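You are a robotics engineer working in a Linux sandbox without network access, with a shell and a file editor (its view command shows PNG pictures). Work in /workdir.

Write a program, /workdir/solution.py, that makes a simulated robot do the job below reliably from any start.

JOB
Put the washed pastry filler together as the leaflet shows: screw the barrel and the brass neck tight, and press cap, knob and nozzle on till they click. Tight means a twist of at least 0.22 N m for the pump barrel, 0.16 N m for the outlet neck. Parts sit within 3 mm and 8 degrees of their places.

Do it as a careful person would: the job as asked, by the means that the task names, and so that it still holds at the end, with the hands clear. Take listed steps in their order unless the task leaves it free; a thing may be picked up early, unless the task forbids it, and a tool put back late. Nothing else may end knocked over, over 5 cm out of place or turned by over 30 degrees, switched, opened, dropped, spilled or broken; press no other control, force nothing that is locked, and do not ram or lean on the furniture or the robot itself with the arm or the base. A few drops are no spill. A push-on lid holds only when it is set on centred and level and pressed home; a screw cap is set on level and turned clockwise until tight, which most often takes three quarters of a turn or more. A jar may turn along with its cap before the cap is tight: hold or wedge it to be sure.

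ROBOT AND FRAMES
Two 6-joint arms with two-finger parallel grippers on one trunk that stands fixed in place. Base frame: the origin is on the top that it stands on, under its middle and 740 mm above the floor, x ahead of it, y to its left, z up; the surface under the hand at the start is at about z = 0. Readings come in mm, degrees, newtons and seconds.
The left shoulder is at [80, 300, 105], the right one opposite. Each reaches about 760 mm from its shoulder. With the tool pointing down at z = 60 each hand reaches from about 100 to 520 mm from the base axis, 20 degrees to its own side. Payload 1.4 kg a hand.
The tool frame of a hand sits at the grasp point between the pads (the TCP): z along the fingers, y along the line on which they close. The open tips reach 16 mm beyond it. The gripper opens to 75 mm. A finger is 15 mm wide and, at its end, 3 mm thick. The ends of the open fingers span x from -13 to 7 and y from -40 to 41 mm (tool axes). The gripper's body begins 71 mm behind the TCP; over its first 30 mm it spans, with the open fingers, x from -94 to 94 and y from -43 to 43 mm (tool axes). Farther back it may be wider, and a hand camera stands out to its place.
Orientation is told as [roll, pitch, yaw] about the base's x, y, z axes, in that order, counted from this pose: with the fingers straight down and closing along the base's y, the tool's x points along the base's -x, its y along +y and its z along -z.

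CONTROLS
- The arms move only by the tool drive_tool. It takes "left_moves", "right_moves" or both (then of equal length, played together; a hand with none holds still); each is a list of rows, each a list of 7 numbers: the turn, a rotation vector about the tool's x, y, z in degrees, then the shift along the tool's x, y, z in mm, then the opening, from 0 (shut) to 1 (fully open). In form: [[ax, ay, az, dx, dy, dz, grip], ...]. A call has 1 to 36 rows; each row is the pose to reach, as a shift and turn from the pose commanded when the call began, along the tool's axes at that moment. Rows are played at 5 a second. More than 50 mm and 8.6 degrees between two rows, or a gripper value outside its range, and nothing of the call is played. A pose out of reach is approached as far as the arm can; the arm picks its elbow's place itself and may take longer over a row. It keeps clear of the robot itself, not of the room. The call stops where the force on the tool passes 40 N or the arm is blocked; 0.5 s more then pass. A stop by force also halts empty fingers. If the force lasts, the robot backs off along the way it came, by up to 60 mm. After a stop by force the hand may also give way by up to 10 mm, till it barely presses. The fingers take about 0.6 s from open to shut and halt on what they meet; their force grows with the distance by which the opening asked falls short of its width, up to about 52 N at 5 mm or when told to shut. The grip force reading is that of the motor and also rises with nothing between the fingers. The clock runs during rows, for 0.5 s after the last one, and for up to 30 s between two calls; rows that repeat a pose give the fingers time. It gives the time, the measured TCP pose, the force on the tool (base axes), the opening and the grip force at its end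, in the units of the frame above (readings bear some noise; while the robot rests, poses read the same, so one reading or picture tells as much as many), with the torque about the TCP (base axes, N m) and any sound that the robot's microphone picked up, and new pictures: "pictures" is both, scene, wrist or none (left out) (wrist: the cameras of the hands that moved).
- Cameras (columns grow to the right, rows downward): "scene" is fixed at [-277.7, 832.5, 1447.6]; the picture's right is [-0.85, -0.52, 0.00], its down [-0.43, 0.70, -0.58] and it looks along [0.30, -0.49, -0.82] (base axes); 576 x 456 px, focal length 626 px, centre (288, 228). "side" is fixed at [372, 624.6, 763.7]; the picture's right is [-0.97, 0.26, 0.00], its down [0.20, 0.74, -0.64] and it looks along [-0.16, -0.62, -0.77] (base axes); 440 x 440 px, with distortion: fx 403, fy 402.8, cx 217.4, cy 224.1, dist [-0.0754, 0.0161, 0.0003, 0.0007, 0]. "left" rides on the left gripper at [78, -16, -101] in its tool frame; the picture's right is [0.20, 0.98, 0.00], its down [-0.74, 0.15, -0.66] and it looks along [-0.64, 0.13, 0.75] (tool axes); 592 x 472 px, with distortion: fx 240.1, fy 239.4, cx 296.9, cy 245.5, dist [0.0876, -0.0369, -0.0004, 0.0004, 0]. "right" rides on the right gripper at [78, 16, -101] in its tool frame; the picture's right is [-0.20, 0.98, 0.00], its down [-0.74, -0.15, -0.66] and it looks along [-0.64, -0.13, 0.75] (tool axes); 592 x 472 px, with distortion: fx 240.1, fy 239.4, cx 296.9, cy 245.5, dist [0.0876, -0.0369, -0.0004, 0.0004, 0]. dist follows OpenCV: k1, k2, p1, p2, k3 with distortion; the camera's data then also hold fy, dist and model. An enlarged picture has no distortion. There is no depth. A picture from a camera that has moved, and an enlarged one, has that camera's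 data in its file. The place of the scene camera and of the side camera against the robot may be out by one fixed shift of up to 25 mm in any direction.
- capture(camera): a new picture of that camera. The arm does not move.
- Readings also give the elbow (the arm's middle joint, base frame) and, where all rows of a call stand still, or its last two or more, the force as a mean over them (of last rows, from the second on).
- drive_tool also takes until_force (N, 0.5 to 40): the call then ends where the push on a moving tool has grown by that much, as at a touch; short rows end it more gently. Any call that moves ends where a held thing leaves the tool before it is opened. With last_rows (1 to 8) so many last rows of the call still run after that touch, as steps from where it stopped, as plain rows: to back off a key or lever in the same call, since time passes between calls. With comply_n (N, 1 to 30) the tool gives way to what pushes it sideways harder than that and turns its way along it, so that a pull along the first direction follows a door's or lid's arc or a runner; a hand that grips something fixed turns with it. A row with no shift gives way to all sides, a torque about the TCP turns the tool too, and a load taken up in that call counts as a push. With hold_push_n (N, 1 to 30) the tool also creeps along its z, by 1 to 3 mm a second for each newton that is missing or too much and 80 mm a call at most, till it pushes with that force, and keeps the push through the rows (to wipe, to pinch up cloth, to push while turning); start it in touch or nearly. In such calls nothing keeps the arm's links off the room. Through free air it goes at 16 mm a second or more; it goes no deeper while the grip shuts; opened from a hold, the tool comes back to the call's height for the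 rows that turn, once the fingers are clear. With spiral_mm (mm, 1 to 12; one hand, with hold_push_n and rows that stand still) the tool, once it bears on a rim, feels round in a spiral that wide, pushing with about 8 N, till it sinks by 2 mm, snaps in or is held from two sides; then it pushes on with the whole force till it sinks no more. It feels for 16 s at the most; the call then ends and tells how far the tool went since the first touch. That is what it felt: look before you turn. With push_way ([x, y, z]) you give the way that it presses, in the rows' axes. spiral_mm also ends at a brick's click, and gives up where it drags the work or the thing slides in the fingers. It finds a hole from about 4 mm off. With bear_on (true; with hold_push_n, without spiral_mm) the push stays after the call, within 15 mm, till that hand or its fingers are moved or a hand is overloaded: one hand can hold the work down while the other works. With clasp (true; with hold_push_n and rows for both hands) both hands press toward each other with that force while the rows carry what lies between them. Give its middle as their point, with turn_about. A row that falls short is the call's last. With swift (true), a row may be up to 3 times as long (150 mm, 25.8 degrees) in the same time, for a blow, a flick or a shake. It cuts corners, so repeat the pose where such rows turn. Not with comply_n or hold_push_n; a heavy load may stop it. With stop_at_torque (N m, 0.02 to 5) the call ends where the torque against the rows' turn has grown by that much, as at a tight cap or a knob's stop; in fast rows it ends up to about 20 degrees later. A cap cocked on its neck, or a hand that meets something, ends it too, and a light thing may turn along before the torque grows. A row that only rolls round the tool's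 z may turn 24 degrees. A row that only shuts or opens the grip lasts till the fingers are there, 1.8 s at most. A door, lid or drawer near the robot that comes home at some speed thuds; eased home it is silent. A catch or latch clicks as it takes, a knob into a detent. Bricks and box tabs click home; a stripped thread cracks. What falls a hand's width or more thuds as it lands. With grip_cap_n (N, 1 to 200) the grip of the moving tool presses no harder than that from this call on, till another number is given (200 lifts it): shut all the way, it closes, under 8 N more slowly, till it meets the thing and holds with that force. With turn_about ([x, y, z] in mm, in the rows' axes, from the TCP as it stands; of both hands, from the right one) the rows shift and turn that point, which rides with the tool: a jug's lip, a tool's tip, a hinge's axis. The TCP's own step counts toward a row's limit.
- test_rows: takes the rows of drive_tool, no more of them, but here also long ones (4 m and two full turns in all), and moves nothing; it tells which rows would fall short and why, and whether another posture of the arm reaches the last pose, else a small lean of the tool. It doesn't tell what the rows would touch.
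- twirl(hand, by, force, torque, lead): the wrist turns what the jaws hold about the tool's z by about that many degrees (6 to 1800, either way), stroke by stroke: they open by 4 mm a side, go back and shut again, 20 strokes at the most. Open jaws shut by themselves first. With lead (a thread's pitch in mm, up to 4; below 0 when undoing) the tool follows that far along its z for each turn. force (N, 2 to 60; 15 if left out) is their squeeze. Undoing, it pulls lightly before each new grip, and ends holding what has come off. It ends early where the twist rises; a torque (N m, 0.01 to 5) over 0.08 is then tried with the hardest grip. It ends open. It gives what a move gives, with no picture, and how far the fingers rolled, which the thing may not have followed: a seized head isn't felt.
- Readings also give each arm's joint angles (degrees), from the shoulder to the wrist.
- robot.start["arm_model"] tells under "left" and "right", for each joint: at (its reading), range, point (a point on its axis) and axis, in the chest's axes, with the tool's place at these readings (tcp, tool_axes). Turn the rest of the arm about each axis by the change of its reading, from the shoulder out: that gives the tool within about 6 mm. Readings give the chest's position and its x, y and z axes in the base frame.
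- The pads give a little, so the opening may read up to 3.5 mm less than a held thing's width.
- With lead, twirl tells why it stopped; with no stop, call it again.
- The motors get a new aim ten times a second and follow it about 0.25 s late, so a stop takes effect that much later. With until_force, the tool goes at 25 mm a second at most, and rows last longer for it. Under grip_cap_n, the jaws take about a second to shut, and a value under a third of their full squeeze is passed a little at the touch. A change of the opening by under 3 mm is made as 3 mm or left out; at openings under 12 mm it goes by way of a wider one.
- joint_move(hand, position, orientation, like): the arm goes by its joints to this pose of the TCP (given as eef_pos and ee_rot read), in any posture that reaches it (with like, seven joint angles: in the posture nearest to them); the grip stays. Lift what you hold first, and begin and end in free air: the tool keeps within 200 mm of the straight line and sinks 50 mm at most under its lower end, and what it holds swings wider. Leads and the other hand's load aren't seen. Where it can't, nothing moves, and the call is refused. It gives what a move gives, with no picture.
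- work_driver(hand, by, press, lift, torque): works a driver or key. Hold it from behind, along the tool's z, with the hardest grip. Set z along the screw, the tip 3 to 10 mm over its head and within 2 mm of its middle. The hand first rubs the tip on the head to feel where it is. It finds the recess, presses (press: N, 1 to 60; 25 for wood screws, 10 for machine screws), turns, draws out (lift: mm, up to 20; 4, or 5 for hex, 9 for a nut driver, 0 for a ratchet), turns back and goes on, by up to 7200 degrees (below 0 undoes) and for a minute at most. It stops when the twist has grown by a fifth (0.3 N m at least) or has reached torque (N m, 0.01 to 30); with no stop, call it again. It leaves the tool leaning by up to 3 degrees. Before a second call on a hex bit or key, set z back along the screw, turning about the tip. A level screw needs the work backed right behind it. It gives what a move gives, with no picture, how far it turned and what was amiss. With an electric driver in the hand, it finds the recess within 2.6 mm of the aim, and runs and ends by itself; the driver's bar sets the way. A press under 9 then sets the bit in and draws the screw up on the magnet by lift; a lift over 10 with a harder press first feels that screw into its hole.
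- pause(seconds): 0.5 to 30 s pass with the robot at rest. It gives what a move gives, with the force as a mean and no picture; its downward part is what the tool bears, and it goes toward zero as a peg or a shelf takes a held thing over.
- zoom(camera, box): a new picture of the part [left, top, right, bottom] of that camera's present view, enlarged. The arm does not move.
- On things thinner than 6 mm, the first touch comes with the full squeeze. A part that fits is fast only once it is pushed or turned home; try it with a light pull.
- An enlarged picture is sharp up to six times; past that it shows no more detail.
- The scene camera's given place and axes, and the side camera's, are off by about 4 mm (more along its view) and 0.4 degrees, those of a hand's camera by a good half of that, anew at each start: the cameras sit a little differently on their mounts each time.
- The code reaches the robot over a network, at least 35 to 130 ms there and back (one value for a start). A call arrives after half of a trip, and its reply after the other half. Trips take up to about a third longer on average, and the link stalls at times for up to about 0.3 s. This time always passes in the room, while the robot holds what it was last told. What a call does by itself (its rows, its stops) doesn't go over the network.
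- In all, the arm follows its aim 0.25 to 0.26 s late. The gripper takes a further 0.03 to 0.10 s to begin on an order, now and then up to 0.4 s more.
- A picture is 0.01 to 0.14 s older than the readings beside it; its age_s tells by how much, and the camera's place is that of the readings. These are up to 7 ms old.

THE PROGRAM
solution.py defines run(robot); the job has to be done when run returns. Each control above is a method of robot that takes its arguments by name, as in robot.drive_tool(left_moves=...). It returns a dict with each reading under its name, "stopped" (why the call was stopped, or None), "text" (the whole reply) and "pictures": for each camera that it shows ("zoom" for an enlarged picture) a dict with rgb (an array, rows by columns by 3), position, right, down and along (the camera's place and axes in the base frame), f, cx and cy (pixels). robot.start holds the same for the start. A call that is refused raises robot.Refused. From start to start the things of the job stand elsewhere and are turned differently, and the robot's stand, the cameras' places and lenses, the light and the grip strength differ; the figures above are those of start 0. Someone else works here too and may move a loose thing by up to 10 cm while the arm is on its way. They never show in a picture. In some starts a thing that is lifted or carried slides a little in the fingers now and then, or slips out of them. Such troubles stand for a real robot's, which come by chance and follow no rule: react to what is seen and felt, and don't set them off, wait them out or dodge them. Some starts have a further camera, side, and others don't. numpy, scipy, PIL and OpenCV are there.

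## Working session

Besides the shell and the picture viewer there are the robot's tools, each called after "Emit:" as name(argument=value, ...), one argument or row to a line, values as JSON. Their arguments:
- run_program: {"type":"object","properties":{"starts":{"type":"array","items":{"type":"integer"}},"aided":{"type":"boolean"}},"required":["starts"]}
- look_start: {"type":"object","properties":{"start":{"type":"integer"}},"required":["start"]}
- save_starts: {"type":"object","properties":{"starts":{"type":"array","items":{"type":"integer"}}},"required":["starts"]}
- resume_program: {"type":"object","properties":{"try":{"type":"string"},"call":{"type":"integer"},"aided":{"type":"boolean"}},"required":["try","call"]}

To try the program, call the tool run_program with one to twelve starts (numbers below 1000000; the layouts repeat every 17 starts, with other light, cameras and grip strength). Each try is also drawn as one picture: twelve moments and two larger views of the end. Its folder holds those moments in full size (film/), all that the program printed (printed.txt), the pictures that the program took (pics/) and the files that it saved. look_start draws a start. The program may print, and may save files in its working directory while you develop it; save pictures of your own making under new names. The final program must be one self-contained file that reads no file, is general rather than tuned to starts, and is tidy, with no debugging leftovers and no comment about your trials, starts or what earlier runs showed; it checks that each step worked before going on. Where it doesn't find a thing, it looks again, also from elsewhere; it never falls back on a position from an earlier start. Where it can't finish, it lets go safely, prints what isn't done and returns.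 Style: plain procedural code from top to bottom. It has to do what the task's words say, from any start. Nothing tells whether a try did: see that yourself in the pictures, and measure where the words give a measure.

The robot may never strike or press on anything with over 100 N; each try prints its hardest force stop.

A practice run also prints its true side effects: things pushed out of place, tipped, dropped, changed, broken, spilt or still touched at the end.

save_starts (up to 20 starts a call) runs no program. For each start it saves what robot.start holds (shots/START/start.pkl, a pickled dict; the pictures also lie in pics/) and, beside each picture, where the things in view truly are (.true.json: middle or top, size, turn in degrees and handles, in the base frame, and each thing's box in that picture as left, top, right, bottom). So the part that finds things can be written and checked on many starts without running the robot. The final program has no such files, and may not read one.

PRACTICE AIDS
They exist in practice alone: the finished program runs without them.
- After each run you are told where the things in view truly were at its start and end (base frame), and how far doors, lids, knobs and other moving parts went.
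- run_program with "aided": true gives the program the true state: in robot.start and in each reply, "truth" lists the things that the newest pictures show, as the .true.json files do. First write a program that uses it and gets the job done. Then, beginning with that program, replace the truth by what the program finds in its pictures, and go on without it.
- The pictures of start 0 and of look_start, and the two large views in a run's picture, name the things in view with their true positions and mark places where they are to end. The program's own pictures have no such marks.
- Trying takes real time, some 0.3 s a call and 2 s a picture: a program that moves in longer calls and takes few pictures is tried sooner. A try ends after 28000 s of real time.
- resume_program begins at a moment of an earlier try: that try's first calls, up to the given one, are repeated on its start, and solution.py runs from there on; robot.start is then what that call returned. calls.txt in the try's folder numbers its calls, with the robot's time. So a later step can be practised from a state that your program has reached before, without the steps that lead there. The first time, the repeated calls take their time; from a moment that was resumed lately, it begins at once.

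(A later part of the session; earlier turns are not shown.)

```bash
cd /workdir; sed -n 1150,1720p solution.py
```

```text
        cost += 1.5 * np.maximum(35 - angle_between(cameras[:, :3, 3] - target, way), 0)
    fair, balls = np.nonzero(joint_room(q) > 3)[0], hand_balls(arm, 75)
    fair = fair[(carry(tools[fair], balls[:, :3])[..., 2] - balls[:, 3]).min(1, initial=999) > floor]
    for thing in standing(w):
        if length(middle_of(w, thing) - target) > 15:
            back = inverse(place_of(w, thing))
            cost[fair] += 60 * hidden_by(thing.body, carry(back, cameras[fair, :3, 3]), carry(back, target + 3 * UP))
    for batch in np.array_split(fair[np.argsort(cost[fair])][:600], 10):
        if len(batch):
            yield from q[batch[clearance(w, arm, q[batch]) > 22]]


# ---------------------------------------------------------------- moving

PARK = {'left': np.array([60, -25, 95, 70, 0, 0.0]), 'right': np.array([-60, -25, 95, 70, 0, 0.0])}


class Slipped(Exception):
    """The part has left the fingers of the arm that is passed along."""


def drive(w, arm, goals, grip=None, rest=1, step=40, **options):
    """Leads the joints through the goals, aiming a little ahead to make up for friction. Returns the last reply."""
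    arm.grip = arm.grip if grip is None else float(np.clip(grip / 75, 0, 1))
    before, aims, passed = arm.aim - arm.lead, [arm.aim], [arm.q, *goals[:-1]]
    for goal in goals:
        least, most = np.minimum(arm.lead, -0.55 * LAG), np.maximum(arm.lead, 0.55 * LAG)
        arm.lead = np.clip(arm.lead + 0.3 * (goal - before), least, most)
        aims.append(goal + arm.lead)
        before = goal
    path = np.array(waypoints(arm.aim, aims[1:], step) + aims[-1:] * rest)
    for first in range(0, len(path), 36):
        postures = path[first:first + 36]
        moves = inverse(chain(arm.aim)[-1]) @ chain(postures)[-1]
        rows = [[*np.roll(unscrew(move), 3).tolist(), arm.grip] for move in moves]
        reply = read(w, w.robot.drive_tool(**{arm.name + '_moves': rows}, **options))
        arm.aim = arm.q + arm.lead if reply['stopped'] else postures[-1]
        if reply['stopped']:
            break
    for move in np.diff([*passed, arm.q], axis=0):
        arm.way = np.clip(arm.way + move / 0.14, -1, 1)
    if arm.load and arm.gap < arm.empty:
        put(w, arm.load, at_rest(w, arm.load.body, middle_of(w, arm.load)))
        arm.load = None
        raise Slipped(arm)
    return reply


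def in_reach(w, arm, tools):
    """The postures for these poses of the tool, up to the first one that the arm can't take."""
    return list(takewhile(lambda q: joint_room(q) > -1.5, joints_for(w, arm, np.asarray(tools))))


def settle(arm, gain=0.65):
    """In free air, learns how far the joints trail their aim."""
    lag = arm.aim - arm.q
    excess = lag - np.clip(lag, -1.3 * LAG, 1.3 * LAG)
    arm.aim, arm.lead = arm.aim - excess, arm.lead + gain * (lag - excess - arm.lead)


def slide(w, arm, T, step=10, **options):
    """Moves the tool in a straight line to T, as far as the arm reaches."""
    here = tool_pose(w, arm, arm.aim - arm.lead)
    move = unscrew(inverse(here) @ T)
    count = int(max(length(move[:3]) / step, length(move[3:]) / 5)) + 1
    return drive(w, arm, in_reach(w, arm, [here @ screw(move * (i + 1) / count) for i in range(count)]), **options)


def lift(w, arm, height):
    slide(w, arm, shift(0, 0, height) @ tool_pose(w, arm))


def reach(w, arm, T, within=0.9, tries=4, **options):
    """Slides the tool to T and makes good what it falls short, unless it touches. Says whether it got there."""
    force = arm.force
    for _ in range(tries):
        stopped = slide(w, arm, T, **options)['stopped']
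        miss = tool_pose(w, arm)[:3, 3] - T[:3, 3]
        if stopped or length(miss) > 10:
            return False
        settle(arm)
        if length(miss * [1, 1, 0.6]) < within or arm.force[2] > force[2] + 12:
            break
    return length(miss) < 2 + within


def travel(w, arm, goal):
    """Takes the arm to a posture through free air, gently if it carries something. Says whether it got there."""
    way = joint_room(goal) > -1.5 and (route(w, arm, goal, 20) or route(w, arm, goal, 6))
    if not way:
        return False
    stopped = drive(w, arm, way, step=14 if arm.load else 40)['stopped']
    settle(arm, 1)
    return not stopped and length(arm.q - goal) < 8


def travel_to(w, arm, T):
    return travel(w, arm, joints_for(w, arm, T))


def parked(arm):
    return length(arm.q - PARK[arm.name]) <= 10


def park(w, arm):
    if not parked(arm) and not travel(w, arm, PARK[arm.name]):
        drive(w, arm, [arm.q - [0, 20, 0, 0, 0, 0], PARK[arm.name]])


def take_turn(w, arm):
    """Parks the other arm, so that this one has the table to itself."""
    park(w, other_arm(w, arm))


def set_fingers(w, arm, gap, squeeze=200):
    drive(w, arm, [], grip=gap, rest=3, grip_cap_n=squeeze)


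def open_fingers(w, arm, gap):
    """Opens the fingers. Tips that are wedged in a hole are drawn out first, so that they lift nothing along."""
    set_fingers(w, arm, gap)
    if arm.gap < gap - 5:
        set_fingers(w, arm, arm.gap - 3, 5)
        lift(w, arm, 7)
        set_fingers(w, arm, gap)


def holds(arm, width):
    """Whether the shut fingers have something of this width between them."""
    return max(width - 6, 0.4 * width) < arm.gap < width + 3


# ---------------------------------------------------------------- looking round

# The middle of the table in front of the robot, and the box of a hand camera's view that shows the fingertips.
AHEAD = (350, 0)
FINGER_BOX = (198, 140, 395, 297)
# A fixture stands flat on the table, so that its pose is unsure only along that and about the upright.
FLAT = (0.1, 0.05, 0.05)


def go_and_see(w, arm, target, distance, **wishes):
    """Takes the arm's camera to a view of the target. Says whether it got there."""
    take_turn(w, arm)
    return any(travel(w, arm, q) for q in islice(views_of(w, arm, target, distance, **wishes), 6))


def enlarged(w, arm, target, half):
    """A picture that shows so many mm round the target."""
    at = carry(inverse(camera_pose(w, arm)), target)
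    size = np.clip(half * arm.lens.focal[1] / at[2] * 2 / arm.lens.size[1], 0.2, 0.99) * arm.lens.size
    corner = np.clip(project(arm.lens, at)[0] - size / 2, 0, arm.lens.size - size)
    return picture(w, arm, np.r_[corner, corner + size])


def ways_to(pics, point):
    """The directions from a point to where the pictures were taken."""
    return [pic.pose[:3, 3] - point for pic in pics]


def look(w, arm, target, half):
    """An enlarged picture, by which the arm takes its bearings on the base, the boards and the fitted parts."""
    pic = enlarged(w, arm, target, half)
    base, doubt = follow(w, pic, w.base), w.P.copy()
    if base.in_view and not base.good:
        allow_bending(w, arm, 0.6)
        base = follow(w, pic, w.base, 0.42)
        w.P = w.P if base.good else doubt
    w.base_missed = 0 if base.good else w.base_missed + (base.in_view and base.match < 0.17)
    marks = [thing for thing in placed(w) if thing.name in BOARDS or thing.fitted]
    pic.marks = base.good + sum(follow(w, pic, thing).good for thing in marks)
    return pic


def first_glance(w, aside):
    """The rough pose of the base, or None, and the places of the boards, from pictures taken high over the table."""
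    pics, boards = [], []
    for arm, side in zip(w.arms.values(), (1, -1)):
        if not parked(arm):
            drive(w, arm, [arm.q - [0, 15, 0, 0, 0, 0]])
        for swing, gap in ((-45, 24), (-10, 50), (25, 75)):
            drive(w, arm, [np.array([side * (swing + aside), -22, 102, 85 - aside / 2, 0, 0.0])], grip=gap)
            pics.append(picture(w, arm))
            follow_fingers(w, picture(w, arm, FINGER_BOX))
        drive(w, arm, [PARK[arm.name]])
    for score, T in guesses(w, w.things['pump board'], pics, [AHEAD], 700):
        if score > 0.3 and len(boards) < 2 and all(length(T[:3, 3] - other) > 220 for other in boards):
            boards.append(T[:3, 3])
    centre, radius = (np.mean(boards, 0), 160) if len(boards) == 2 else (AHEAD, 600)
    bases = guesses(w, w.base, pics, [centre], radius)
    return bases[0][1] if bases else None, boards


def overlook(w, arm, near, avoid=()):
    """A picture of a place from high above it, or None."""
    return enlarged(w, arm, near, 190) if go_and_see(w, arm, near, 320, floor=150, avoid=avoid) else None


def suppose(w, thing, pic, near):
    """How well the base or a board fits the picture near a point, and its pose there. Nothing is learnt from it."""
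    kept = thing.T, w.P.copy()
    found = find(w, thing, [pic], [near], 140, 0.2) if pic else 0, thing.T
    thing.T, w.P = kept
    return found


def pin_down(w, arm, thing, near, moved=np.inf):
    """Finds the base or a board near a point, and sets the arm's bearings by it. Says whether it was found.

    If it was known, it is placed anew only where it has moved by so many mm or degrees."""
    pics = []
    for least in (0.53, 0.45, 0.35):
        pic = overlook(w, arm, near, ways_to(pics, near))
        score, T = suppose(w, thing, pic, near)
        if score > least:
            if thing.T is None or length(unscrew(inverse(thing.T) @ flat(T))) > moved:
                put(w, thing, flat(T), [30, 30, *FLAT, 8])
            if follow(w, pic, thing, 0.3, start=inverse(pic.pose) @ T).good:
                return True
        if pic:
            pics.append(pic)
    return False


def keep_room_for_leaflet(w, base):
    """Keeps the arms out of the room behind the base until the leaflet has been seen there."""
    behind = flat(base) @ turn(2, 180 * (base[:2, 1] @ base[:2, 3] < 0))
    put(w, w.things['leaflet'], behind @ shift(0, LEAFLET, 0))


def find_fixtures(w, aside):
    """Finds the base and the boards afresh, with the first glance turned aside. Says whether all were found."""
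    for name in (*GROUNDS, 'leaflet'):
        put(w, w.things[name], None)
    base, places = first_glance(w, aside)
    if base is None:
        return False
    near, boards, scores = base[:3, 3], [w.things[name] for name in BOARDS], np.zeros((2, 2))
    keep_room_for_leaflet(w, base)
    for arm in sorted(w.arms.values(), key=lambda arm: length(arm.foot[:3, 3] - near)):
        if not pin_down(w, arm, w.base, near + 30 * UP):
            return False
        keep_room_for_leaflet(w, w.base.T)
    # The boards look much alike, so they are told apart by the pairing that fits best.
    for i, place in enumerate(places):
        pic = overlook(w, nearest_arm(w, place - near), place)
        scores[i] = [max(suppose(w, board, pic, place)[0], 0.35) for board in boards]
    for board, place in zip(boards if np.trace(scores) > np.trace(scores[::-1]) else boards[::-1], places):
        pin_down(w, nearest_arm(w, place - near), board, place)
    return all(board.T is not None for board in boards)


def find_base_again(w):
    """Looks for the base round where it stood, after pictures that should have shown it there did not."""
    along, near, w.base_missed = w.base.T[:3, 0], middle_of(w, w.base), 0
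    pin_down(w, nearest_arm(w, near), w.base, near, 12)
    w.base.T = w.base.T @ turn(2, 180 * (along @ w.base.T[:3, 0] < 0))


def table_spots(w, along=700, ahead=375, behind=425):
    """Spots within reach on the table: so far to either side of the base, toward the wall and toward the robot."""
    spots = np.stack(np.meshgrid(np.arange(-along, along + 1, 50), np.arange(-behind, ahead + 1, 50), 20), -1)
    spots = carry(w.base.T, spots.reshape(-1, 3))
    return spots[[length(spot - nearest_arm(w, spot).foot[:3, 3]) < 750 for spot in spots]]


def scan(w, spots):
    """Pictures that show each of the spots about three times, taken by the nearer arm."""
    spots = spots[room_round(w, spots[:, None] + 8 * UP, np.zeros(1))[:, 0] > 0]
    pics, need = [], np.full(len(spots), 3.0)
    near = np.exp(-(length(spots[:, None] - spots) / 130) ** 2)
    for arm in w.arms.values():
        mine = np.array([nearest_arm(w, spot) is arm for spot in spots])
        for _ in range(8):
            wish = near @ (need * mine) ** 2
            if wish.max(initial=0) < 2.5:
                break
            target = spots[wish.argmax()]
            if go_and_see(w, arm, target, 320, floor=150, avoid=ways_to(pics[-2:], target)):
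                pic = look(w, arm, target, 190)
                need -= shows(pic, blockers_of(w, pic), spots) & (length(spots - pic.pose[:3, 3]) < 550)
                pic.from_base = inverse(w.base.T) @ pic.pose
                pics.append(pic)
            need = np.maximum(need - 0.4 * near[wish.argmax()], 0)
    for pic in pics:
        pic.pose = w.base.T @ pic.from_base
    return pics


def survey(w):
    """Finds the leaflet, and the loose parts round the base and the boards."""
    pics = [pic for pic in scan(w, table_spots(w, 450, 200, 200)) if pic.marks]
    leaflet = w.things['leaflet']
    poses = leaflet.T @ shift([0, -45, 45, -90, 90], 0, 0)
    if not best_of(w, leaflet, poses, pics, [18, 12, *FLAT, 2], 0.3):
        keep_room_for_leaflet(w, w.base.T)
    for thing in w.things.values():
        if thing.name not in FIXTURES:
            find(w, thing, pics, table_spots(w, 450, 200, 250), 50, 0.3)


def close_looks(w, point, distance, half, slants, avoid=()):
    """Pictures of a place from several sides, if possible from other directions than those to avoid."""
    arm, pics = nearest_arm(w, point), []
    for slant in slants:
        if go_and_see(w, arm, point, distance, slant=slant, avoid=[*avoid, *ways_to(pics, point)]):
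            pics.append(look(w, arm, point, half))
    return pics


def look_alikes(thing):
    """The pose of a thing, and those that are easily taken for it."""
    if thing.kind == 'cage':
        return [thing.T @ turn(2, spin) for spin in (0, 45, 90, 135)]
    if thing.kind in ('knob', 'cap', 'collar', 'neck'):
        return [thing.T, upside_down(thing.body, thing.T)]
    return [thing.T]


def examine(w, thing, likely=()):
    """Finds out from close by exactly how a loose thing lies, with likely poses in mind. Says whether it is there."""
    body, point = thing.body, middle_of(w, thing)
    poses = [thing.T, at_rest(w, body, point), *likely]
    pics = close_looks(w, point, 170 + body.size, 70 + body.size, (15, 45), thing.seen_from)
    thing.seen_from = ways_to(pics, point)
    if pics and find(w, thing, pics, [point], 30):
        poses += look_alikes(thing)
    if not best_of(w, thing, poses, pics, [3, 3, 3, 7, 7, 15], 0.35):
        return False
    if thing.kind == 'barrel' and ribs(pics, thing.T) < 0:
        put(w, thing, upside_down(body, thing.T), [1.2, 1.2, 1.2, 3, 3, 6])
    # It can't reach into the ground or the wall.
    corners = carry(thing.T, body.skin)
    lowest = corners[corners[:, 2].argmin()]
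    sunk = np.clip(ground_at(w, lowest) - lowest[2], 0, 4) * (thing.kind != 'ball')
    beyond = np.clip(-before_wall(w, corners).min(), 0, 6)
    thing.T = pose(at=sunk * UP - beyond * w.base.T[:3, 1]) @ thing.T
    return True


def locate(w, thing):
    """Finds out how a loose thing lies; searches in wider and wider rings if it is gone. Says whether it was found."""
    point = middle_of(w, w.base if thing.T is None else thing)
    if thing.T is not None and examine(w, thing):
        return True
    spots = table_spots(w)
    away = length((spots - point)[:, :2])
    for near, far in ((0, 170), (140, 400), (370, 2000), (0, 400)):
        ring, found = spots[(away >= near) & (away < far)], False
        pics = scan(w, ring) if len(ring) else []
        while pics and not found and len(thing.not_at) < 3 and find(w, thing, pics, ring, 40, 0.3):
            place = middle_of(w, thing)
            found = examine(w, thing)
            thing.not_at.append(place)
        thing.not_at = []
        if found:
            return True
    return False


# ---------------------------------------------------------------- the leaflet's steps

# The part, what takes it and where along the base; the heights of its lower end as it meets that, is let go
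# and is home; how far the hand may lean, how hard it squeezes, and what makes the part fast.
STEP_FIELDS = ('name', 'on', 'x', 'entry', 'release', 'home', 'lean', 'squeeze', 'finish')
STEPS = [Bag(**dict(zip(STEP_FIELDS, row))) for row in (
    ('ball', 'base', IN, 53, 53, 19, 35, 15, 'set'),
    ('ball 2', 'base', OUT, 53, 53, 19, 35, 15, 'set'),
    ('cage', 'base', IN, 50, 32, 21, 60, 200, 'set'),
    ('gasket', 'base', PUMP, 50, 51, 34, 25, 5, 'sweep'),
    ('barrel', 'base', PUMP, 50, 45, 38.5, 60, 200, 'screw'),
    ('neck', 'base', OUT, 50, 45, 39.5, 60, 200, 'screw'),
    ('piston', 'barrel', PUMP, 113.5, 40, 39, 60, 200, 'set'),
    ('cap', 'piston', PUMP, 144, 104, 104, 50, 200, 'press'),
    ('knob', 'piston', PUMP, 153.5, 141.5, 141.5, 60, 200, 'press'),
    ('nozzle', 'neck', OUT, 84.5, 73, 72.5, 60, 200, 'press'),
    ('collar', 'nozzle', OUT, 127.5, 74.5, 72.5, 50, 20, 'set'),
    ('hopper', 'base', IN, 50, 40, 39, 45, 200, 'set'),
    ('cover', 'hopper', IN, 127, 121.5, 121, 50, 200, 'set'))]


def seat_pose(w, step, height):
    """The pose of a step's part with its lower end at this height over the table, in line with what takes it."""
    at = carry(w.base.T, [step.x, 0, height])
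    if step.on != 'base':
        under = w.things[step.on]
        T = place_of(w, under)
        at = T[:3, 3] + T[:3, 2] * min(height - T[2, 3], under.body.high[2])
    return pose(w.base.T[:3, :3], [at[0], at[1], height])


def off_seat(w, thing, step):
    """How far the lower end of a part is from the axis of its seat."""
    return length((place_of(w, thing) - seat_pose(w, step, 0))[:2, 3])


def hovers(step):
    """The heights at which a part stops over its seat to be lined up. The hopper passes over the cage's stem first."""
    return step.entry + np.array((37, 21, 4) if step.name == 'hopper' else (20, 4))


# ---------------------------------------------------------------- choosing grips

# The widths of the cage's flat stem.
STEM_FACES, STEM_EDGES = 4, 13
# Where the fingers may pinch each kind: heights along its axis, the width there, the stretch that has
# this width, how far the pinch lies off the axis, and whether the part can be fitted in that grip.
PINCHES = {
    'ball': [([8], 16, (8, 8), 0, True)],
    'cage': [([38, 32, 26], STEM_EDGES, (20, 46), 0, True), ([9], 24, (0, 16), 0, False)],
    'gasket': [([2.6, 3.3, 4], 39, (0, 5), 0, True)],
    'barrel': [([62, 50], 40, (0, 75), 0, True), ([35, 15], 40, (0, 75), 0, False)],
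    'neck': [([23], 32, (11, 33), 0, True), ([40], 16, (33, 45), 0, False), ([4], 24, (0, 11), 0, False)],
    'piston': [([92, 86], 10, (14, 113), 0, True), ([65, 35], 10, (14, 113), 0, False), ([7], 29, (0, 14), 0, False)],
    'cap': [([8], 49, (0, 16), 0, True)],
    'knob': [([13], 32, (6, 20), 0, True)],
    'nozzle': [([12, 16], 23, (0, 20), 0, True)],
    'collar': [([7], 54, (0, 13), 0, True)],
    'hopper': [([77], 3.3, (44, 88), side * 36.2, True) for side in (1, -1)],
    'cover': [([21], 18, (10, 29), 0, True)],
}
# The kinds that may also be pinched from end to end, and the tilts at which those lie that are thicker at one end.
ENDWISE = ('cage', 'neck', 'knob', 'nozzle')
LYING = {'cage': 98, 'piston': 95, 'nozzle': 101}
# What is tried: leans of the hand from a part's axis, spins about that, how much wider than the part the fingers
# open, and how far a part may lean as it is set down.
LEANS = np.array([0, 10, 20, 30, 37, 44, 51, 58, 66, 90, 114, 122, 129, 136, 143, 150, 165])
SPINS, FINE_SPINS = np.arange(0, 360, 15), np.arange(0, 360, 3)
SPARES = (17, 7)
SLANTS = (0, -12, 12)
# The corners of the hand that may come lowest.
HAND_CORNERS = [(x, y, z) for x, z in ((7, 16), (-98, -50), (98, -95)) for y in (-3, 3)]


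def pad_places(kind, final):
    """How far beyond the tool's point a pinch may lie, each with what it costs to hold so near the fingertips."""
    if kind == 'gasket':
        return {14: 0}
    if kind == 'cage' and final:
        return {3: 0, 7: 0, 11: 0, 13.5: 0, 15.5: 0}
    if kind == 'barrel' and not final:
        return {3: 0, 7: 0, 11: 0, 13.5: 30, 16: 60}
    return {3: 0, 7: 0, 11: 0, 13.5: 30}


def grips_of(arm, thing):
    """All grips on a thing, as poses G of the tool in its frame, apart from the spin about its axis."""
    body, out = thing.body, []
    for heights, width, (low, high), aside, final in PINCHES[thing.kind]:
        places, balls = pad_places(thing.kind, final), hand_balls(arm, width + 3 + 2 * bool(aside))
        for height, lean, ahead in product(heights, np.r_[-LEANS[:0:-1], LEANS, 180], places):
            G = shift(0, aside, height) @ turn(1, lean + 180) @ shift(1, 0, -ahead)
            x, _, z = carry(inverse(G), np.outer(np.arange(low, high + 0.5), UP)).T
            on_pads = ((z < 16) & (z > -12) & (x < 7) & (x > np.interp(z, (-12, 16), (-29, -4.4)))).sum()
            if (distance_to(body, carry(G, balls[:, :3])) > balls[:, 3] - 0.5).all():
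                cost = 60 / (on_pads + 4) + 0.25 * ahead + 0.03 * abs(height - body.middle[2]) + places[ahead]
                out.append((G, width, lean, cost, final))
    if thing.kind in ENDWISE:
        for lean, ahead in product((-90, 90), (5, 9, 12)):
            G = pose(at=body.middle) @ turn(1, lean + 180) @ turn(2, 90) @ shift(1, 0, -ahead)
            out.append((G, body.high[2], lean, 12 + ahead, False))
    return Bag(**dict(zip(('G', 'width', 'lean', 'cost', 'final'), map(np.array, zip(*out)))))


def batches(items):
    """The items in lots that are small enough to be reckoned with at once."""
    return np.array_split(items, len(items) // 500 + 1) if len(items) else []


def cheapest(costs):
    return np.unravel_index(costs.argmin(), costs.shape)


def grip_costs(w, arm, T, G, opening, rise, spins=SPINS, slack=0):
    """The cost of each grip at each spin on a thing at T; endless where the arm can't take it and then rise so far.

    Slack eases the margins, for a grip that came out a little off the planned one."""
    tools = (T @ turn(2, spins)) @ G[:, None]
    costs = np.full(tools.shape[:2], np.inf)
    grip, spin = np.nonzero(carry(tools, HAND_CORNERS)[..., 2].min(-1) > -slack)
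    q = joints_for(w, arm, tools[grip, spin])
    ok = joint_room(q) > 2 - slack
    grip, spin, q = grip[ok], spin[ok], q[ok]
    tools = tools[grip, spin]
    risen = joints_for(w, arm, shift(0, 0, np.broadcast_to(rise, len(G))[grip]) @ tools)
    room = np.minimum(joint_room(q), joint_room(risen) + 1 + slack)
    for lot in batches(np.nonzero(room > 2 - slack)[0]):
        gaps = clearance(w, arm, q[lot], opening[grip[lot]])
        cost = np.interp(gaps, (-2, 0.8, 2, 5, 20), (130, 12, 5, 2, 0.4)) + 25 / np.maximum(room[lot], 0.5)
        cost = cost + 0.03 * np.abs(q[lot, 4]) + 0.01 * np.abs(q[lot, 5])
        cost += 0.06 * np.maximum(length(tools[lot, :2, 3] - arm.foot[:2, 3]) - 420, 0)
        costs[grip[lot], spin[lot]] = np.where(gaps > 0.8 - slack, cost, np.inf)
    return costs


def raised(tool, height):
    """The tool moved up as steeply as it can be while the open fingers slide off what lies between them."""
    closing = tool[..., :3, 1]
    return pose(at=height * unit(UP - closing * closing[..., 2:])) @ tool


def approach_costs(w, arm, tools, opening):
    """For each pose of the tool, the cost of what the open fingers pass closely on their way down to it."""
    balls = hand_balls(arm, opening)[:, :2 * len(FINGER_BALLS)]
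    centres = np.concatenate([carry(raised(tools, height), balls[..., :3]) for height in (8, 18, 30)], 1)
    gaps = room_round(w, centres, np.tile(balls[0, :, 3], 3)).min(1)
    return np.where(gaps > -0.7, np.interp(gaps, (-0.7, 1, 3), (60, 8, 0)), np.inf)


def pick_costs(w, arm, thing, grips, spins):
    """The costs of taking a thing where it lies, by how far the fingers open, grip and spin, and those spins."""
    spins = spins + np.degrees(np.arctan2(thing.T[2, 1], thing.T[2, 0]))
    costs = np.array([grip_costs(w, arm, thing.T, grips.G, grips.width + spare, 45, spins, 1.5) + 30 / spare
                      for spare in SPARES])
    for lot in batches(np.argwhere(np.isfinite(costs))):
        spare, grip, spin = lot.T
        tools = thing.T @ turn(2, spins[spin]) @ grips.G[grip]
        costs[spare, grip, spin] += approach_costs(w, arm, tools, grips.width[grip] + np.take(SPARES, spare))
    if thing.kind == 'barrel' and abs(thing.T[2, 2]) < 0.5:
        # It rolls off at a touch, so the fingers had better open wide.
        costs[1] += 12
    if thing.kind == 'cage':
        # Its stem is held best by its faces.
        costs += 6 * np.abs(np.sin(np.radians(spins)))
    return costs + grips.cost[:, None] + 25 * np.abs((thing.T @ turn(2, spins))[:, 2, 1]), spins


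def rest_costs(w, arm, rest, G, width, slack=0):
    """The costs of setting a thing down, by how far it leans as it is let go, grip and spin."""
    out = []
    for slant in SLANTS:
        T = shift(0, 0, abs(slant) / 6) @ rest.T
        out.append(grip_costs(w, arm, T, G @ turn(1, slant), width + 14, 45, rest.spins, slack) + abs(slant))
    return np.array(out)


def seat_costs(w, arm, thing, step, G, width, spins=SPINS, slack=0):
    """The cost of fitting the part with each grip at each spin."""
    lean = angle_between(-G[:, :3, 2], UP)
    costs = np.full((len(G), len(spins)), np.inf)
    ok = lean < step.lean + 3 * slack
    rise = np.maximum(hovers(step)[0] - step.release, thing.body.high[2] + 18 - G[ok, 2, 3])
    costs[ok] = grip_costs(w, arm, seat_pose(w, step, step.release), G[ok], width[ok] + 10, rise, spins, slack)
    return costs + 0.12 * lean[:, None]


def free_spots(w, thing, count):
    """Places on the bare table with room round them, among the fixtures that stand on it."""
    corners = [carry(other.T, other.body.skin)[:, :2] for other in placed(w) if other.name in FIXTURES]
    sides = ConvexHull(np.concatenate(corners)).equations
    spots = grid_round(AHEAD, 10, 20, 30).reshape(-1, 3)
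    spots = spots[((spots[:, :2] @ sides[:, :2].T + sides[:, 2]).max(1) < -20) & (spots[:, 0] > 110)]
    room = np.full(len(spots), 90.0)
    for other in standing(w):
        if other is not thing:
            room = np.minimum(room, distance_to(other.body, carry(inverse(place_of(w, other)), spots)))
    wish, out = room - 0.04 * length(spots - w.base.T[:3, 3]), []
    for _ in range(count):
        best = wish.argmax()
        if room[best] > thing.body.size + 12:
            out.append(spots[best])
        wish -= 60 * np.exp(-(length(spots - spots[best]) / 80) ** 2)
    return out


def onward_costs(w, thing, step, grips, taking):
    """For each arm and grip, the cost of fitting the part right away and the least cost by way of setting it down.

    Also returns where it may be set down; such rests are tried only as far as the costs of taking it call for them."""
    arms, rests = w.arms.values(), []
    direct = np.array([seat_costs(w, arm, thing, step, grips.G, grips.width).min(1) for arm in arms])
```

```bash
cd /workdir; sed -n 1720,2262p solution.py
```

```text
    direct = np.array([seat_costs(w, arm, thing, step, grips.G, grips.width).min(1) for arm in arms])
    onward = direct = np.where(grips.final, direct, np.inf)
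    lying = turn(2, np.arange(0, 360, 45)) @ turn(1, LYING.get(thing.kind, 90))
    for turns, spins, count, enough in (([np.eye(4)], SPINS, 8, 45), (lying, np.array([0, 180]), 5, 55)):
        if (taking + onward).min() <= enough:
            break
        for spot, rot in product(free_spots(w, thing, count), turns):
            rest = Bag(T=at_rest(w, thing.body, spot, rot), spins=spins)
            rest.costs = np.array([rest_costs(w, arm, rest, grips.G, grips.width).min(2) for arm in arms])
            rests.append(rest)
        for _ in range(3):
            for rest in rests:
                rest.value = (rest.costs[:, 0] + grips.cost + onward).min() + 20 + 5 * len(thing.tried)
            onward = np.min([direct] + [rest.costs.min(1) + rest.value for rest in rests], 0)
    return direct, onward, rests


def plan_grip(w, thing, step):
    """The best arm and grip to take a thing with, and where it may be set down for a better grip; or None."""
    arms = list(w.arms.values())
    grips = grips_of(arms[0], thing)
    repeats = np.zeros((2, len(grips.lean)))
    for name, lean in thing.tried:
        repeats[HANDS.index(name)] += np.abs(grips.lean - lean) < 10
    for spins in (SPINS, FINE_SPINS):
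        picks = [pick_costs(w, arm, thing, grips, spins) for arm in arms]
        taking = np.array([costs.min((0, 2)) for costs, _ in picks]) + 5 * repeats ** 2
        if taking.min() < 35:
            break
    if np.isinf(taking).all():
        return None
    # Once it is in the hand, it no longer stands in the way.
    kept, thing.T = thing.T, None
    direct, onward, rests = onward_costs(w, thing, step, grips, taking)
    thing.T = kept
    hand, grip = best = cheapest(taking + onward)
    if np.isinf(taking[best] + onward[best]):
        return None
    costs, spins = picks[hand]
    spare, spin = cheapest(costs[:, grip])
    thing.tried.append((arms[hand].name, grips.lean[grip]))
    for rest in rests:
        rest.spins = rest.spins - spins[spin]
    return Bag(arm=arms[hand], G=turn(2, spins[spin]) @ grips.G[grip], width=grips.width[grip],
               opening=grips.width[grip] + SPARES[spare], direct=direct[best] <= onward[best], rests=rests)


def plan_stroke(w, thing, T, rise):
    """The arm and the grip with which a part at T is best turned, and the degrees of a stroke; or None."""
    kept, thing.T = thing.T, None
    best, best_cost = None, np.inf
    for arm in w.arms.values():
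        grips = grips_of(arm, thing)
        ok = grips.final & (np.abs(grips.lean) < 40)
        G, width = grips.G[ok], grips.width[ok]
        turning = grip_costs(w, arm, T, G, width + 12, 0)
        taking = grip_costs(w, arm, T, G, width + 12, rise) + (grips.cost + 0.2 * np.abs(grips.lean))[ok, None]
        for count in range(1, 11):
            costs = np.max([np.roll(turning, k, -1) for k in range(count + 1)], 0) + taking + 70 / count
            if costs.min() < best_cost:
                (grip, spin), best_cost = cheapest(costs), costs.min()
                best = Bag(arm=arm, G=turn(2, SPINS[spin]) @ G[grip], width=width[grip], stroke=15 * count)
    thing.T = kept
    return best


# ---------------------------------------------------------------- taking and setting down

# Ways in which a part may move between the pads: how far it falls, swings, and spins about its own axis.
SLIDES = [(0, 0, 0), (6, 0, 0), (12, 0, 0), (18, 0, 0), (25, 0, 0), (4, -15, 0), (4, 15, 0), (8, -35, 0), (8, 35, 0)]
STEM_TWISTS = [(0, 0, -17), (0, 0, 17), (0, 0, 90)]


def slid_pose(w, pic, thing):
    """Where a held part sits if the picture clearly shows that it has moved between the pads; else None."""
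    tool, blockers, marks = tool_pose(w, thing.holder), blockers_of(w, pic, thing), []
    for fall, swing, spin in SLIDES + STEM_TWISTS * (thing.kind == 'cage'):
        slid = pose(at=8 * UP - fall * tool[2, :3] * [1, 0, 1]) @ turn(1, swing) @ shift(0, 0, -8)
        T = slid @ thing.T @ turn(2, spin)
        doubt = about_pads(T, [2.5, 0.7, 2.5, 1.5, 5, 1.5])
        found = fit(pic, thing.body, thing.colour, inverse(pic.pose) @ tool @ T, doubt, blockers)
        marks.append((found.match * min(found.share / 0.6, 1), T @ screw(found.step)))
        if marks[0][0] > 0.66:
            return None
    mark, T = max(marks, key=lambda pair: pair[0])
    return T if mark > max(marks[0][0] + 0.06, 0.3) else None


def look_in_hand(w, arm, target):
    """Looks how the part sits in the fingers, and where the hand is."""
    thing = arm.load
    pic = look(w, arm, target, thing.body.size + 40)
    T = None if thing.kind == 'ball' else slid_pose(w, pic, thing)
    if T is not None:
        put(w, thing, T, [1.5, 0.5, 1.5, 1.5, 3, 1.5], holder=arm)
    for spread in ([0.5, 0.1, 0.5, 0.3, 1.5, 0.3], [4, 1, 4, 3, 15, 3]):
        unsettle(w, thing, spread)
        if seen(w, pic, thing):
            break


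def still_there(w, arm, thing):
    """Looks whether a thing lies where it is believed to, and takes the hand's bearings on it."""
    pic = look(w, arm, middle_of(w, thing), thing.body.size + 30)
    if seen(w, pic, thing):
        return True
    allow_bending(w, arm, 0.6)
    return seen(w, pic, thing, 0.38)


def come_down(w, arm, thing, G):
    """Brings the open fingers down round a thing by sight. Says whether they got there."""
    there = False
    clear = travel_to(w, arm, raised(thing.T @ G, 45))
    for heights in ((45, 20), (5, 0)) if clear else ():
        there = still_there(w, arm, thing)
        if there:
            clear = all(reach(w, arm, raised(thing.T @ G, z), 1.1 + z / 30, until_force=22) for z in heights)
        if not (there and clear):
            slide(w, arm, raised(thing.T @ G, 45))
            break
    if not clear:
        # A grip that was blocked counts twice as tried.
        thing.tried.append(thing.tried[-1])
    return there and clear


def straighten(w, arm, step):
    """Sets a held part upright that has caught askew in its seat, so that it doesn't bind as it is lifted."""
    T = place_of(w, arm.load)
    if off_seat(w, arm.load, step) < 15 and T[2, 2] > 0.8 and T[2, 3] > step.home:
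        upright = screw([0, 0, 0, *np.degrees(np.cross(T[:3, 2], UP))]) @ T
        goal = pose(upright[:3, :3], seat_pose(w, step, T[2, 3] + 5)[:3, 3])
        reach(w, arm, goal @ inverse(arm.load.T), 1.5, 2)


def pick(w, thing, plan, step):
    """Takes a thing and lifts it. Says whether it is in the hand."""
    arm, G, width = plan.arm, plan.G, plan.width
    take_turn(w, arm)
    set_fingers(w, arm, plan.opening)
    if not come_down(w, arm, thing, G):
        return False
    off = unscrew(inverse(thing.T @ G) @ tool_pose(w, arm))
    set_fingers(w, arm, 0, step.squeeze)
    by_stem = thing.kind == 'cage' and width == STEM_EDGES
    if by_stem:
        # The flat stem turns between the fingers until they hold its faces or its edges.
        width, spin = (STEM_FACES, 0) if arm.gap < 7 else (STEM_EDGES, 90)
        G = turn(2, spin - np.degrees(np.arctan2(-G[0, 1], G[1, 1]))) @ G
    if holds(arm, width):
        put(w, thing, inverse(G @ screw(off * [1, 0, 1, 0, 1, 0])), [2, 0.5, 2, 2, 5, 2], holder=arm)
        arm.load, arm.width, arm.pinch, thing.seen_from = thing, width, G[2, 3], []
        arm.empty = 0.4 * (STEM_FACES if by_stem else width)
        straighten(w, arm, step)
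    else:
        set_fingers(w, arm, plan.opening)
    slide(w, arm, raised(tool_pose(w, arm), 45))
    allow_bending(w, arm)
    if arm.load:
        look_in_hand(w, arm, middle_of(w, thing))
    return bool(arm.load)


def draw_back(w, arm, spare, height):
    """Opens the fingers by so much more than what they held, and draws the hand up."""
    open_fingers(w, arm, arm.width + spare)
    allow_bending(w, arm)
    slide(w, arm, raised(tool_pose(w, arm), height))


def let_go(w, arm, spare, height):
    put(w, arm.load, place_of(w, arm.load), [1.5, 1.5, 2, 4, 4, 4])
    arm.load = None
    draw_back(w, arm, spare, height)


def lower(w, arm, goal):
    """Takes the tool straight over or under the goal, until the held part rests on the ground, and lets go."""
    points = carry(goal @ arm.load.T, arm.load.body.skin)
    tips = carry(goal, [(x, y * arm.gap / 2, 16) for x in (-4.4, 7) for y in (-1, 1)])
    depth = min(points[:, 2].min(), tips[:, 2].min() - 1) - ground_at(w, points.mean(0))
    reach(w, arm, shift(0, 0, 8 - depth) @ goal, until_force=22)
    slide(w, arm, shift(0, 0, -1 - depth) @ goal, step=3, until_force=15)
    let_go(w, arm, 14, 45)


def set_down(w, arm, rests):
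    """Stands or lays the held part at the best of these rests. Says whether it could reach one."""
    thing, G = arm.load, inverse(arm.load.T)
    costs = [rest_costs(w, arm, rest, G[None], np.array([arm.width]), 2.5)[:, 0] + rest.value for rest in rests]
    for i in np.argsort([cost.min() for cost in costs])[:4]:
        slant, spin = cheapest(costs[i])
        T = shift(0, 0, abs(SLANTS[slant]) / 6) @ rests[i].T @ turn(2, rests[i].spins[spin])
        lean = turn(1, SLANTS[slant])
        if np.isfinite(costs[i].min()) and travel_to(w, arm, shift(0, 0, 45) @ T @ G @ lean):
            look_in_hand(w, arm, middle_of(w, thing))
            lower(w, arm, T @ inverse(thing.T) @ lean)
            thing.T = T
            return True
    return False


def put_back(w, arm, T):
    """Sets the held part on a free spot, upright or tilted as it lay at T; failing that, at T or where it is."""
    thing = arm.load
    turns = [np.eye(4), *(turn(2, np.arange(0, 360, 45)) @ pose(T[:3, :3]))]
    rests = [Bag(T=at_rest(w, thing.body, spot, rot), spins=SPINS, value=0)
             for spot, rot in product(free_spots(w, thing, 6), turns)]
    if not set_down(w, arm, rests):
        goal = T @ inverse(thing.T)
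        lower(w, arm, goal if travel_to(w, arm, shift(0, 0, 45) @ goal) else tool_pose(w, arm))


# ---------------------------------------------------------------- fitting

# The twist in N m that counts as tight: the 0.22 that is asked at most, and room for friction in the reading.
FIRM_TWIST = 0.6


def push(w, arm, tool, force):
    """Lets the pads, held up at a pose of the tool, push straight down with a force."""
    q = joints_for(w, arm, tool)
    frames = chain(q + joint_errors(w, arm, q))
    at, down = carry(frames[-1], 6 * UP), -force * foot_pose(w, arm)[2, :3]
    torques = [sign * np.cross(at - frame[:3, 3], down) @ frame[:3, axis] / 1000
               for frame, (axis, sign) in zip(frames, JOINT_AXES)]
    give = (GIVE + np.maximum(w.x[arm.slots][SAG], 0)) * torques
    return drive(w, arm, [np.clip(goal + give, LOW, HIGH) for goal in in_reach(w, arm, [tool])], rest=2)


def press(w, arm, tool):
    """Pushes the gripped part down harder and harder until it clicks, and eases off."""
    clicks = w.clicks
    for force in (10, 18, 25, 32, 38):
        stopped = push(w, arm, tool, force)['stopped']
        if w.clicks > clicks or stopped or arm.force[2] > 30:
            break
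    push(w, arm, tool, 0)


def holding(w, arm, step, spin, height):
    """The pose of the tool that puts the held part in line with its seat, with its lower end at this height."""
    return seat_pose(w, step, height) @ turn(2, spin) @ inverse(arm.load.T)


def bring(w, arm, step):
    """Carries the held part over its seat. Returns the spin at which it is to go in, or None."""
    thing = arm.load
    costs = seat_costs(w, arm, thing, step, inverse(thing.T)[None], np.array([arm.width]), FINE_SPINS, 2.5)[0]
    for i in np.argsort(costs)[:24:6]:
        if np.isfinite(costs[i]) and travel_to(w, arm, holding(w, arm, step, FINE_SPINS[i], hovers(step)[0])):
            return FINE_SPINS[i]
    return None


def line_up(w, arm, step, spin, heights):
    """Brings the held part just over its seat by sight."""
    for height in heights:
        reach(w, arm, holding(w, arm, step, spin, height), 1.5, until_force=22)
        look_in_hand(w, arm, seat_pose(w, step, step.entry)[:3, 3])
        if height > heights[-1] and off_seat(w, arm.load, step) > 2:
            reach(w, arm, holding(w, arm, step, spin, height), 1.2, until_force=22)
    reach(w, arm, holding(w, arm, step, spin, step.entry + 2), 0.7)


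def guide(w, arm, tool, offsets, **options):
    """Leads the tool through these offsets from a pose."""
    drive(w, arm, in_reach(w, arm, pose(at=offsets) @ tool), **options)


def past_rim(w, arm, step):
    """Looks whether the held part has passed the rim of its seat, allowing for an arm that is held up by it."""
    forget_play(w, arm, 0.45)
    look_in_hand(w, arm, seat_pose(w, step, step.entry)[:3, 3])
    depth = step.entry - place_of(w, arm.load)[2, 3]
    forget_play(w, arm)
    return depth > 2.7


def feel_in(w, arm, step, spin):
    """Lowers the held part past the rim of its seat; if it catches, pushes it, then circles. Says whether it is in."""
    rim, down = holding(w, arm, step, spin, step.entry), np.outer(np.linspace(0, -7, 5), UP)
    guide(w, arm, rim, down)
    if past_rim(w, arm, step):
        return True
    push(w, arm, shift(0, 0, -3) @ rim, 9)
    if past_rim(w, arm, step):
        return True
    radii = np.r_[0, np.linspace(1, 4, 20), 2, 0]
    spiral = [(r * np.cos(1.05 * i), r * np.sin(1.05 * i), -2.3) for i, r in enumerate(radii)]
    guide(w, arm, rim, np.r_[spiral, down[2:]])
    return past_rim(w, arm, step)


def enter(w, arm, step, spin):
    """Lines the held part up and lowers it into its seat, in a few goes. Says whether it went in."""
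    for heights, bending in ((hovers(step), 0.25), (hovers(step)[-1:], 0.5)) * 2:
        allow_bending(w, arm, bending)
        line_up(w, arm, step, spin, heights)
        slid_to_tips = inverse(arm.load.T)[2, 3] > arm.pinch + 18
        if slid_to_tips or w.base_missed > 1:
            break
        if step.release >= step.entry or feel_in(w, arm, step, spin):
            way = np.r_[np.arange(0, step.entry - 8 - step.release, 4)[:0:-1], 0]
            guide(w, arm, holding(w, arm, step, spin, step.release), np.outer(way, UP), until_force=16)
            if place_of(w, arm.load)[2, 3] < step.release + 14:
                return True
    return False


def take_as_seated(w, thing, step, spin=0):
    """Believes a part to be in its seat, until that is checked."""
    height = step.release if step.finish == 'screw' and not thing.fast else step.home
    spread = [1.5, 1.5, 3, 10, 10, 5] if step.finish == 'sweep' else [0.5, 0.5, 2.5, 1, 1, 5]
    put(w, thing, inverse(w.base.T) @ seat_pose(w, step, height) @ turn(2, spin), spread, fitted=True)


def insert(w, arm, step, spin):
    """Puts the held part into its seat, presses it on if it has to click, and lets go. Keeps it if it won't go in."""
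    thing, clicks, stages = arm.load, w.clicks, [step]
    if step.name == 'cap':
        # It has to find the rod first, and then the rim of the barrel.
        stages = [Bag(**dict(vars(step), release=136)), Bag(**dict(vars(step), on='barrel', entry=113.5))]
    if not all(enter(w, arm, stage, spin) for stage in stages):
        slide(w, arm, holding(w, arm, step, spin, hovers(step)[0]))
        return
    if step.finish == 'press' and w.clicks == clicks:
        press(w, arm, holding(w, arm, stages[-1], spin, step.release))
    let_go(w, arm, 10, max(25, thing.body.high[2] + 18 - inverse(thing.T)[2, 3]))
    take_as_seated(w, thing, step, spin)
    thing.fast = step.finish == 'press' and w.clicks > clicks


def tighten(w, plan, seat):
    """Turns the part between the open fingers clockwise, stroke by stroke. Says whether it came to bear a firm twist.

    The strokes are quick until the twist grows; the next one goes in small steps and reads the twist at each."""
    arm, snug, tight = plan.arm, False, False

    def postures(angles, height=0):
        return in_reach(w, arm, shift(0, 0, height) @ seat @ turn(2, -angles) @ plan.G)

    for _ in range(2200 // plan.stroke):
        set_fingers(w, arm, 0)
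        if not holds(arm, plan.width):
            set_fingers(w, arm, plan.width + 12)
            break
        if snug:
            angles = np.arange(5, min(plan.stroke, 45) + 1, 5)
            twists = (drive(w, arm, [q])[arm.name + '_ft_torque'][2] for q in postures(angles, -1.5))
            tight, snug = any(twist > FIRM_TWIST for twist in twists), False
        else:
            angles = np.arange(7.5, plan.stroke + 1, 7.5)
            snug = bool(drive(w, arm, postures(angles, -1.5), stop_at_torque=0.1)['stopped'])
        set_fingers(w, arm, plan.width + 12)
        done = angles[np.argmin([length(q - arm.q) for q in postures(angles)] or 0)]
        drive(w, arm, postures(np.r_[np.arange(done, 0, -7.5), 0]))
        settle(arm)
        if tight:
            break
    return tight


def sweep_rim(w, plan, seat):
    """Closes the fingertips just over the rim from several sides, which tips in a ring that has caught on it."""
    for angle in np.linspace(0, min(plan.stroke, 135), 4):
        for height in (6, 0):
            reach(w, plan.arm, shift(0, 0, height) @ seat @ turn(2, -angle) @ plan.G, 1.2, 2, until_force=22)
        set_fingers(w, plan.arm, plan.width - 5, 8)
        open_fingers(w, plan.arm, plan.width + 12)
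        lift(w, plan.arm, 6)


def make_fast(w, thing, step):
    """Comes from above to a part that is in its seat, and screws, presses or sweeps it home."""
    level = step.entry if step.finish == 'sweep' else step.home
    rise = 56 if step.finish == 'screw' else 40
    plan = plan_stroke(w, thing, seat_pose(w, step, level), rise)
    if not plan:
        return
    arm = plan.arm
    take_turn(w, arm)
    set_fingers(w, arm, plan.width + 12)
    if not travel_to(w, arm, seat_pose(w, step, level + rise) @ plan.G):
        return
    for heights in ((rise, 20), (0,)):
        seen(w, look(w, arm, middle_of(w, thing), 70), thing)
        there = all(reach(w, arm, seat_pose(w, step, level + z) @ plan.G, 0.9 + z / 20, until_force=22)
                    for z in heights)
        if not there:
            break
    seat, thing.fast = seat_pose(w, step, level), there
    if there and step.finish == 'screw':
        thing.fast = tighten(w, plan, seat)
    elif there and step.finish == 'sweep':
        sweep_rim(w, plan, seat)
    elif there:
        set_fingers(w, arm, 0, step.squeeze)
        press(w, arm, seat @ plan.G)
        set_fingers(w, arm, plan.width + 12)
    lift(w, arm, rise)
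    take_as_seated(w, thing, step)


# ---------------------------------------------------------------- checking

# From how far off the upright a part in its seat is looked at; those that lie deep in a hole need steep views.
CHECK_SLANTS = {'ball': (0, 5, 10), 'gasket': (28, 20, 35)}


def ball_shows(w, pic, step):
    """Whether a ball covers the dark bore in the middle of a valve seat."""
    points = grid_round((step.x, 0), 22, 1, 8).reshape(-1, 3)
    radius = length(points[:, :2] - (step.x, 0))
    light = sample(pic.lab, project(pic.lens, carry(inverse(pic.pose) @ w.base.T, points))[0])[:, 0]
    return light[radius < 3].mean() > 0.9 * np.median(light[(radius > 5.5) & (radius < 8)])


def askew(w, step):
    """Poses in which a part may have caught on its way into its seat."""
    leans = [np.eye(4), *(turn(2, np.arange(0, 360, 60)) @ turn(1, 15))]
    return [seat_pose(w, step, height) @ lean for height in np.arange(step.entry + 2, step.home, -10) for lean in leans]


def stands_in_seat(w, thing, step):
    """Whether a part is upright in its seat, though perhaps not yet home."""
    T = place_of(w, thing)
    upright, deep = angle_between(T[:3, 2], UP) < 7, T[2, 3] < min(step.entry - 1, step.home + 12)
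    return upright and deep and off_seat(w, thing, step) < 4


def shows_in_seat(w, thing, step):
    """Looks from up to three sides whether a part is in its seat."""
    point = middle_of(w, thing)
    for slant in CHECK_SLANTS.get(thing.kind, (40, 25, 55)):
        for pic in close_looks(w, point, 170, 70, [slant]):
            if thing.kind == 'ball':
                if not w.base_missed and ball_shows(w, pic, step):
                    return True
            elif seen(w, pic, thing, 0.45 if thing.kind == 'gasket' else 0.27) and stands_in_seat(w, thing, step):
                return True
    return False


def is_home(w, thing, step):
    """Checks a part that was put into its seat. If it isn't in there, it counts as loose again."""
    if shows_in_seat(w, thing, step):
        height = place_of(w, thing)[2, 3]
    elif step.finish == 'sweep' and not thing.fast:
        # It may have caught on the rim, so that gets swept first.
        take_as_seated(w, thing, step)
        return False
    else:
        believed = at_rest(w, thing.body, middle_of(w, thing)) if thing.kind == 'ball' else place_of(w, thing)
        put(w, thing, believed)
        if thing.kind == 'ball' or not examine(w, thing, askew(w, step)):
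            thing.T, thing.fast = believed, False
            return False
        if not stands_in_seat(w, thing, step):
            thing.fast = False
            return False
        height = thing.T[2, 3]
        take_as_seated(w, thing, step)
    if step.finish == 'sweep':
        # A gasket that lies flat in its hole can only be on the floor of it.
        return True
    return height < step.home + 3.2 and (thing.fast or step.finish == 'set')


# ---------------------------------------------------------------- the job

def fetch(w, thing, step):
    """Takes a loose part and fits it, or sets it down where it can be taken with a better grip."""
    plan, lay = plan_grip(w, thing, step), thing.T
    if not plan or not pick(w, thing, plan, step):
        return
    arm = plan.arm
    spin = bring(w, arm, step) if plan.direct else None
    if spin is None:
        set_down(w, arm, plan.rests)
    else:
        insert(w, arm, step, spin)
    if arm.load:
        put_back(w, arm, lay)


def do_step(w, step):
    """Fits one part and checks it, and tries again where something goes amiss. Says whether it is home."""
    thing = w.things[step.name]
    for _ in range(10):
        if w.base_missed > 1:
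            find_base_again(w)
        try:
            if thing.fitted:
                make_fast(w, thing, step)
            elif not locate(w, thing):
                return False
            elif stands_in_seat(w, thing, step) or (step.finish == 'sweep' and off_seat(w, thing, step) < 6):
                take_as_seated(w, thing, step)
            else:
                fetch(w, thing, step)
        except Slipped as slip:
            print(f'The {thing.kind} slipped out of the fingers; looking for it.')
            arm = slip.args[0]
            open_fingers(w, arm, arm.width + 10)
            slide(w, arm, raised(tool_pose(w, arm), 30))
            if off_seat(w, thing, step) < 20:
                take_as_seated(w, thing, step)
        if thing.fitted and is_home(w, thing, step):
            return True
    return False


def stand_clear(w):
    """Sets down what is still held and parks both arms."""
    for arm in w.arms.values():
        if arm.load:
            with suppress(Slipped):
                lift(w, arm, 45)
                put_back(w, arm, at_rest(w, arm.load.body, middle_of(w, arm.load)))
    for arm in w.arms.values():
        take_turn(w, arm)


def run(robot):
    """Does the steps in their order. Where one fails, the arms stand clear and take it up afresh, twice at most."""
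    w, todo, surveyed = new_world(robot), list(STEPS), False
    for aside in (0, 14, 7):
        try:
            # From the second glance on, the base alone will do.
            if not surveyed and (find_fixtures(w, aside) or (aside and w.base.T is not None)):
                survey(w)
                surveyed = True
            while surveyed and todo and do_step(w, todo[0]):
                todo.pop(0)
        except Exception as trouble:
            print('Broke off:', repr(trouble))
        with suppress(robot.Refused):
            stand_clear(w)
        if not todo:
            break
    print('Not fitted: ' + ', '.join(step.name for step in todo) if todo else 'The pastry filler is assembled.')
```

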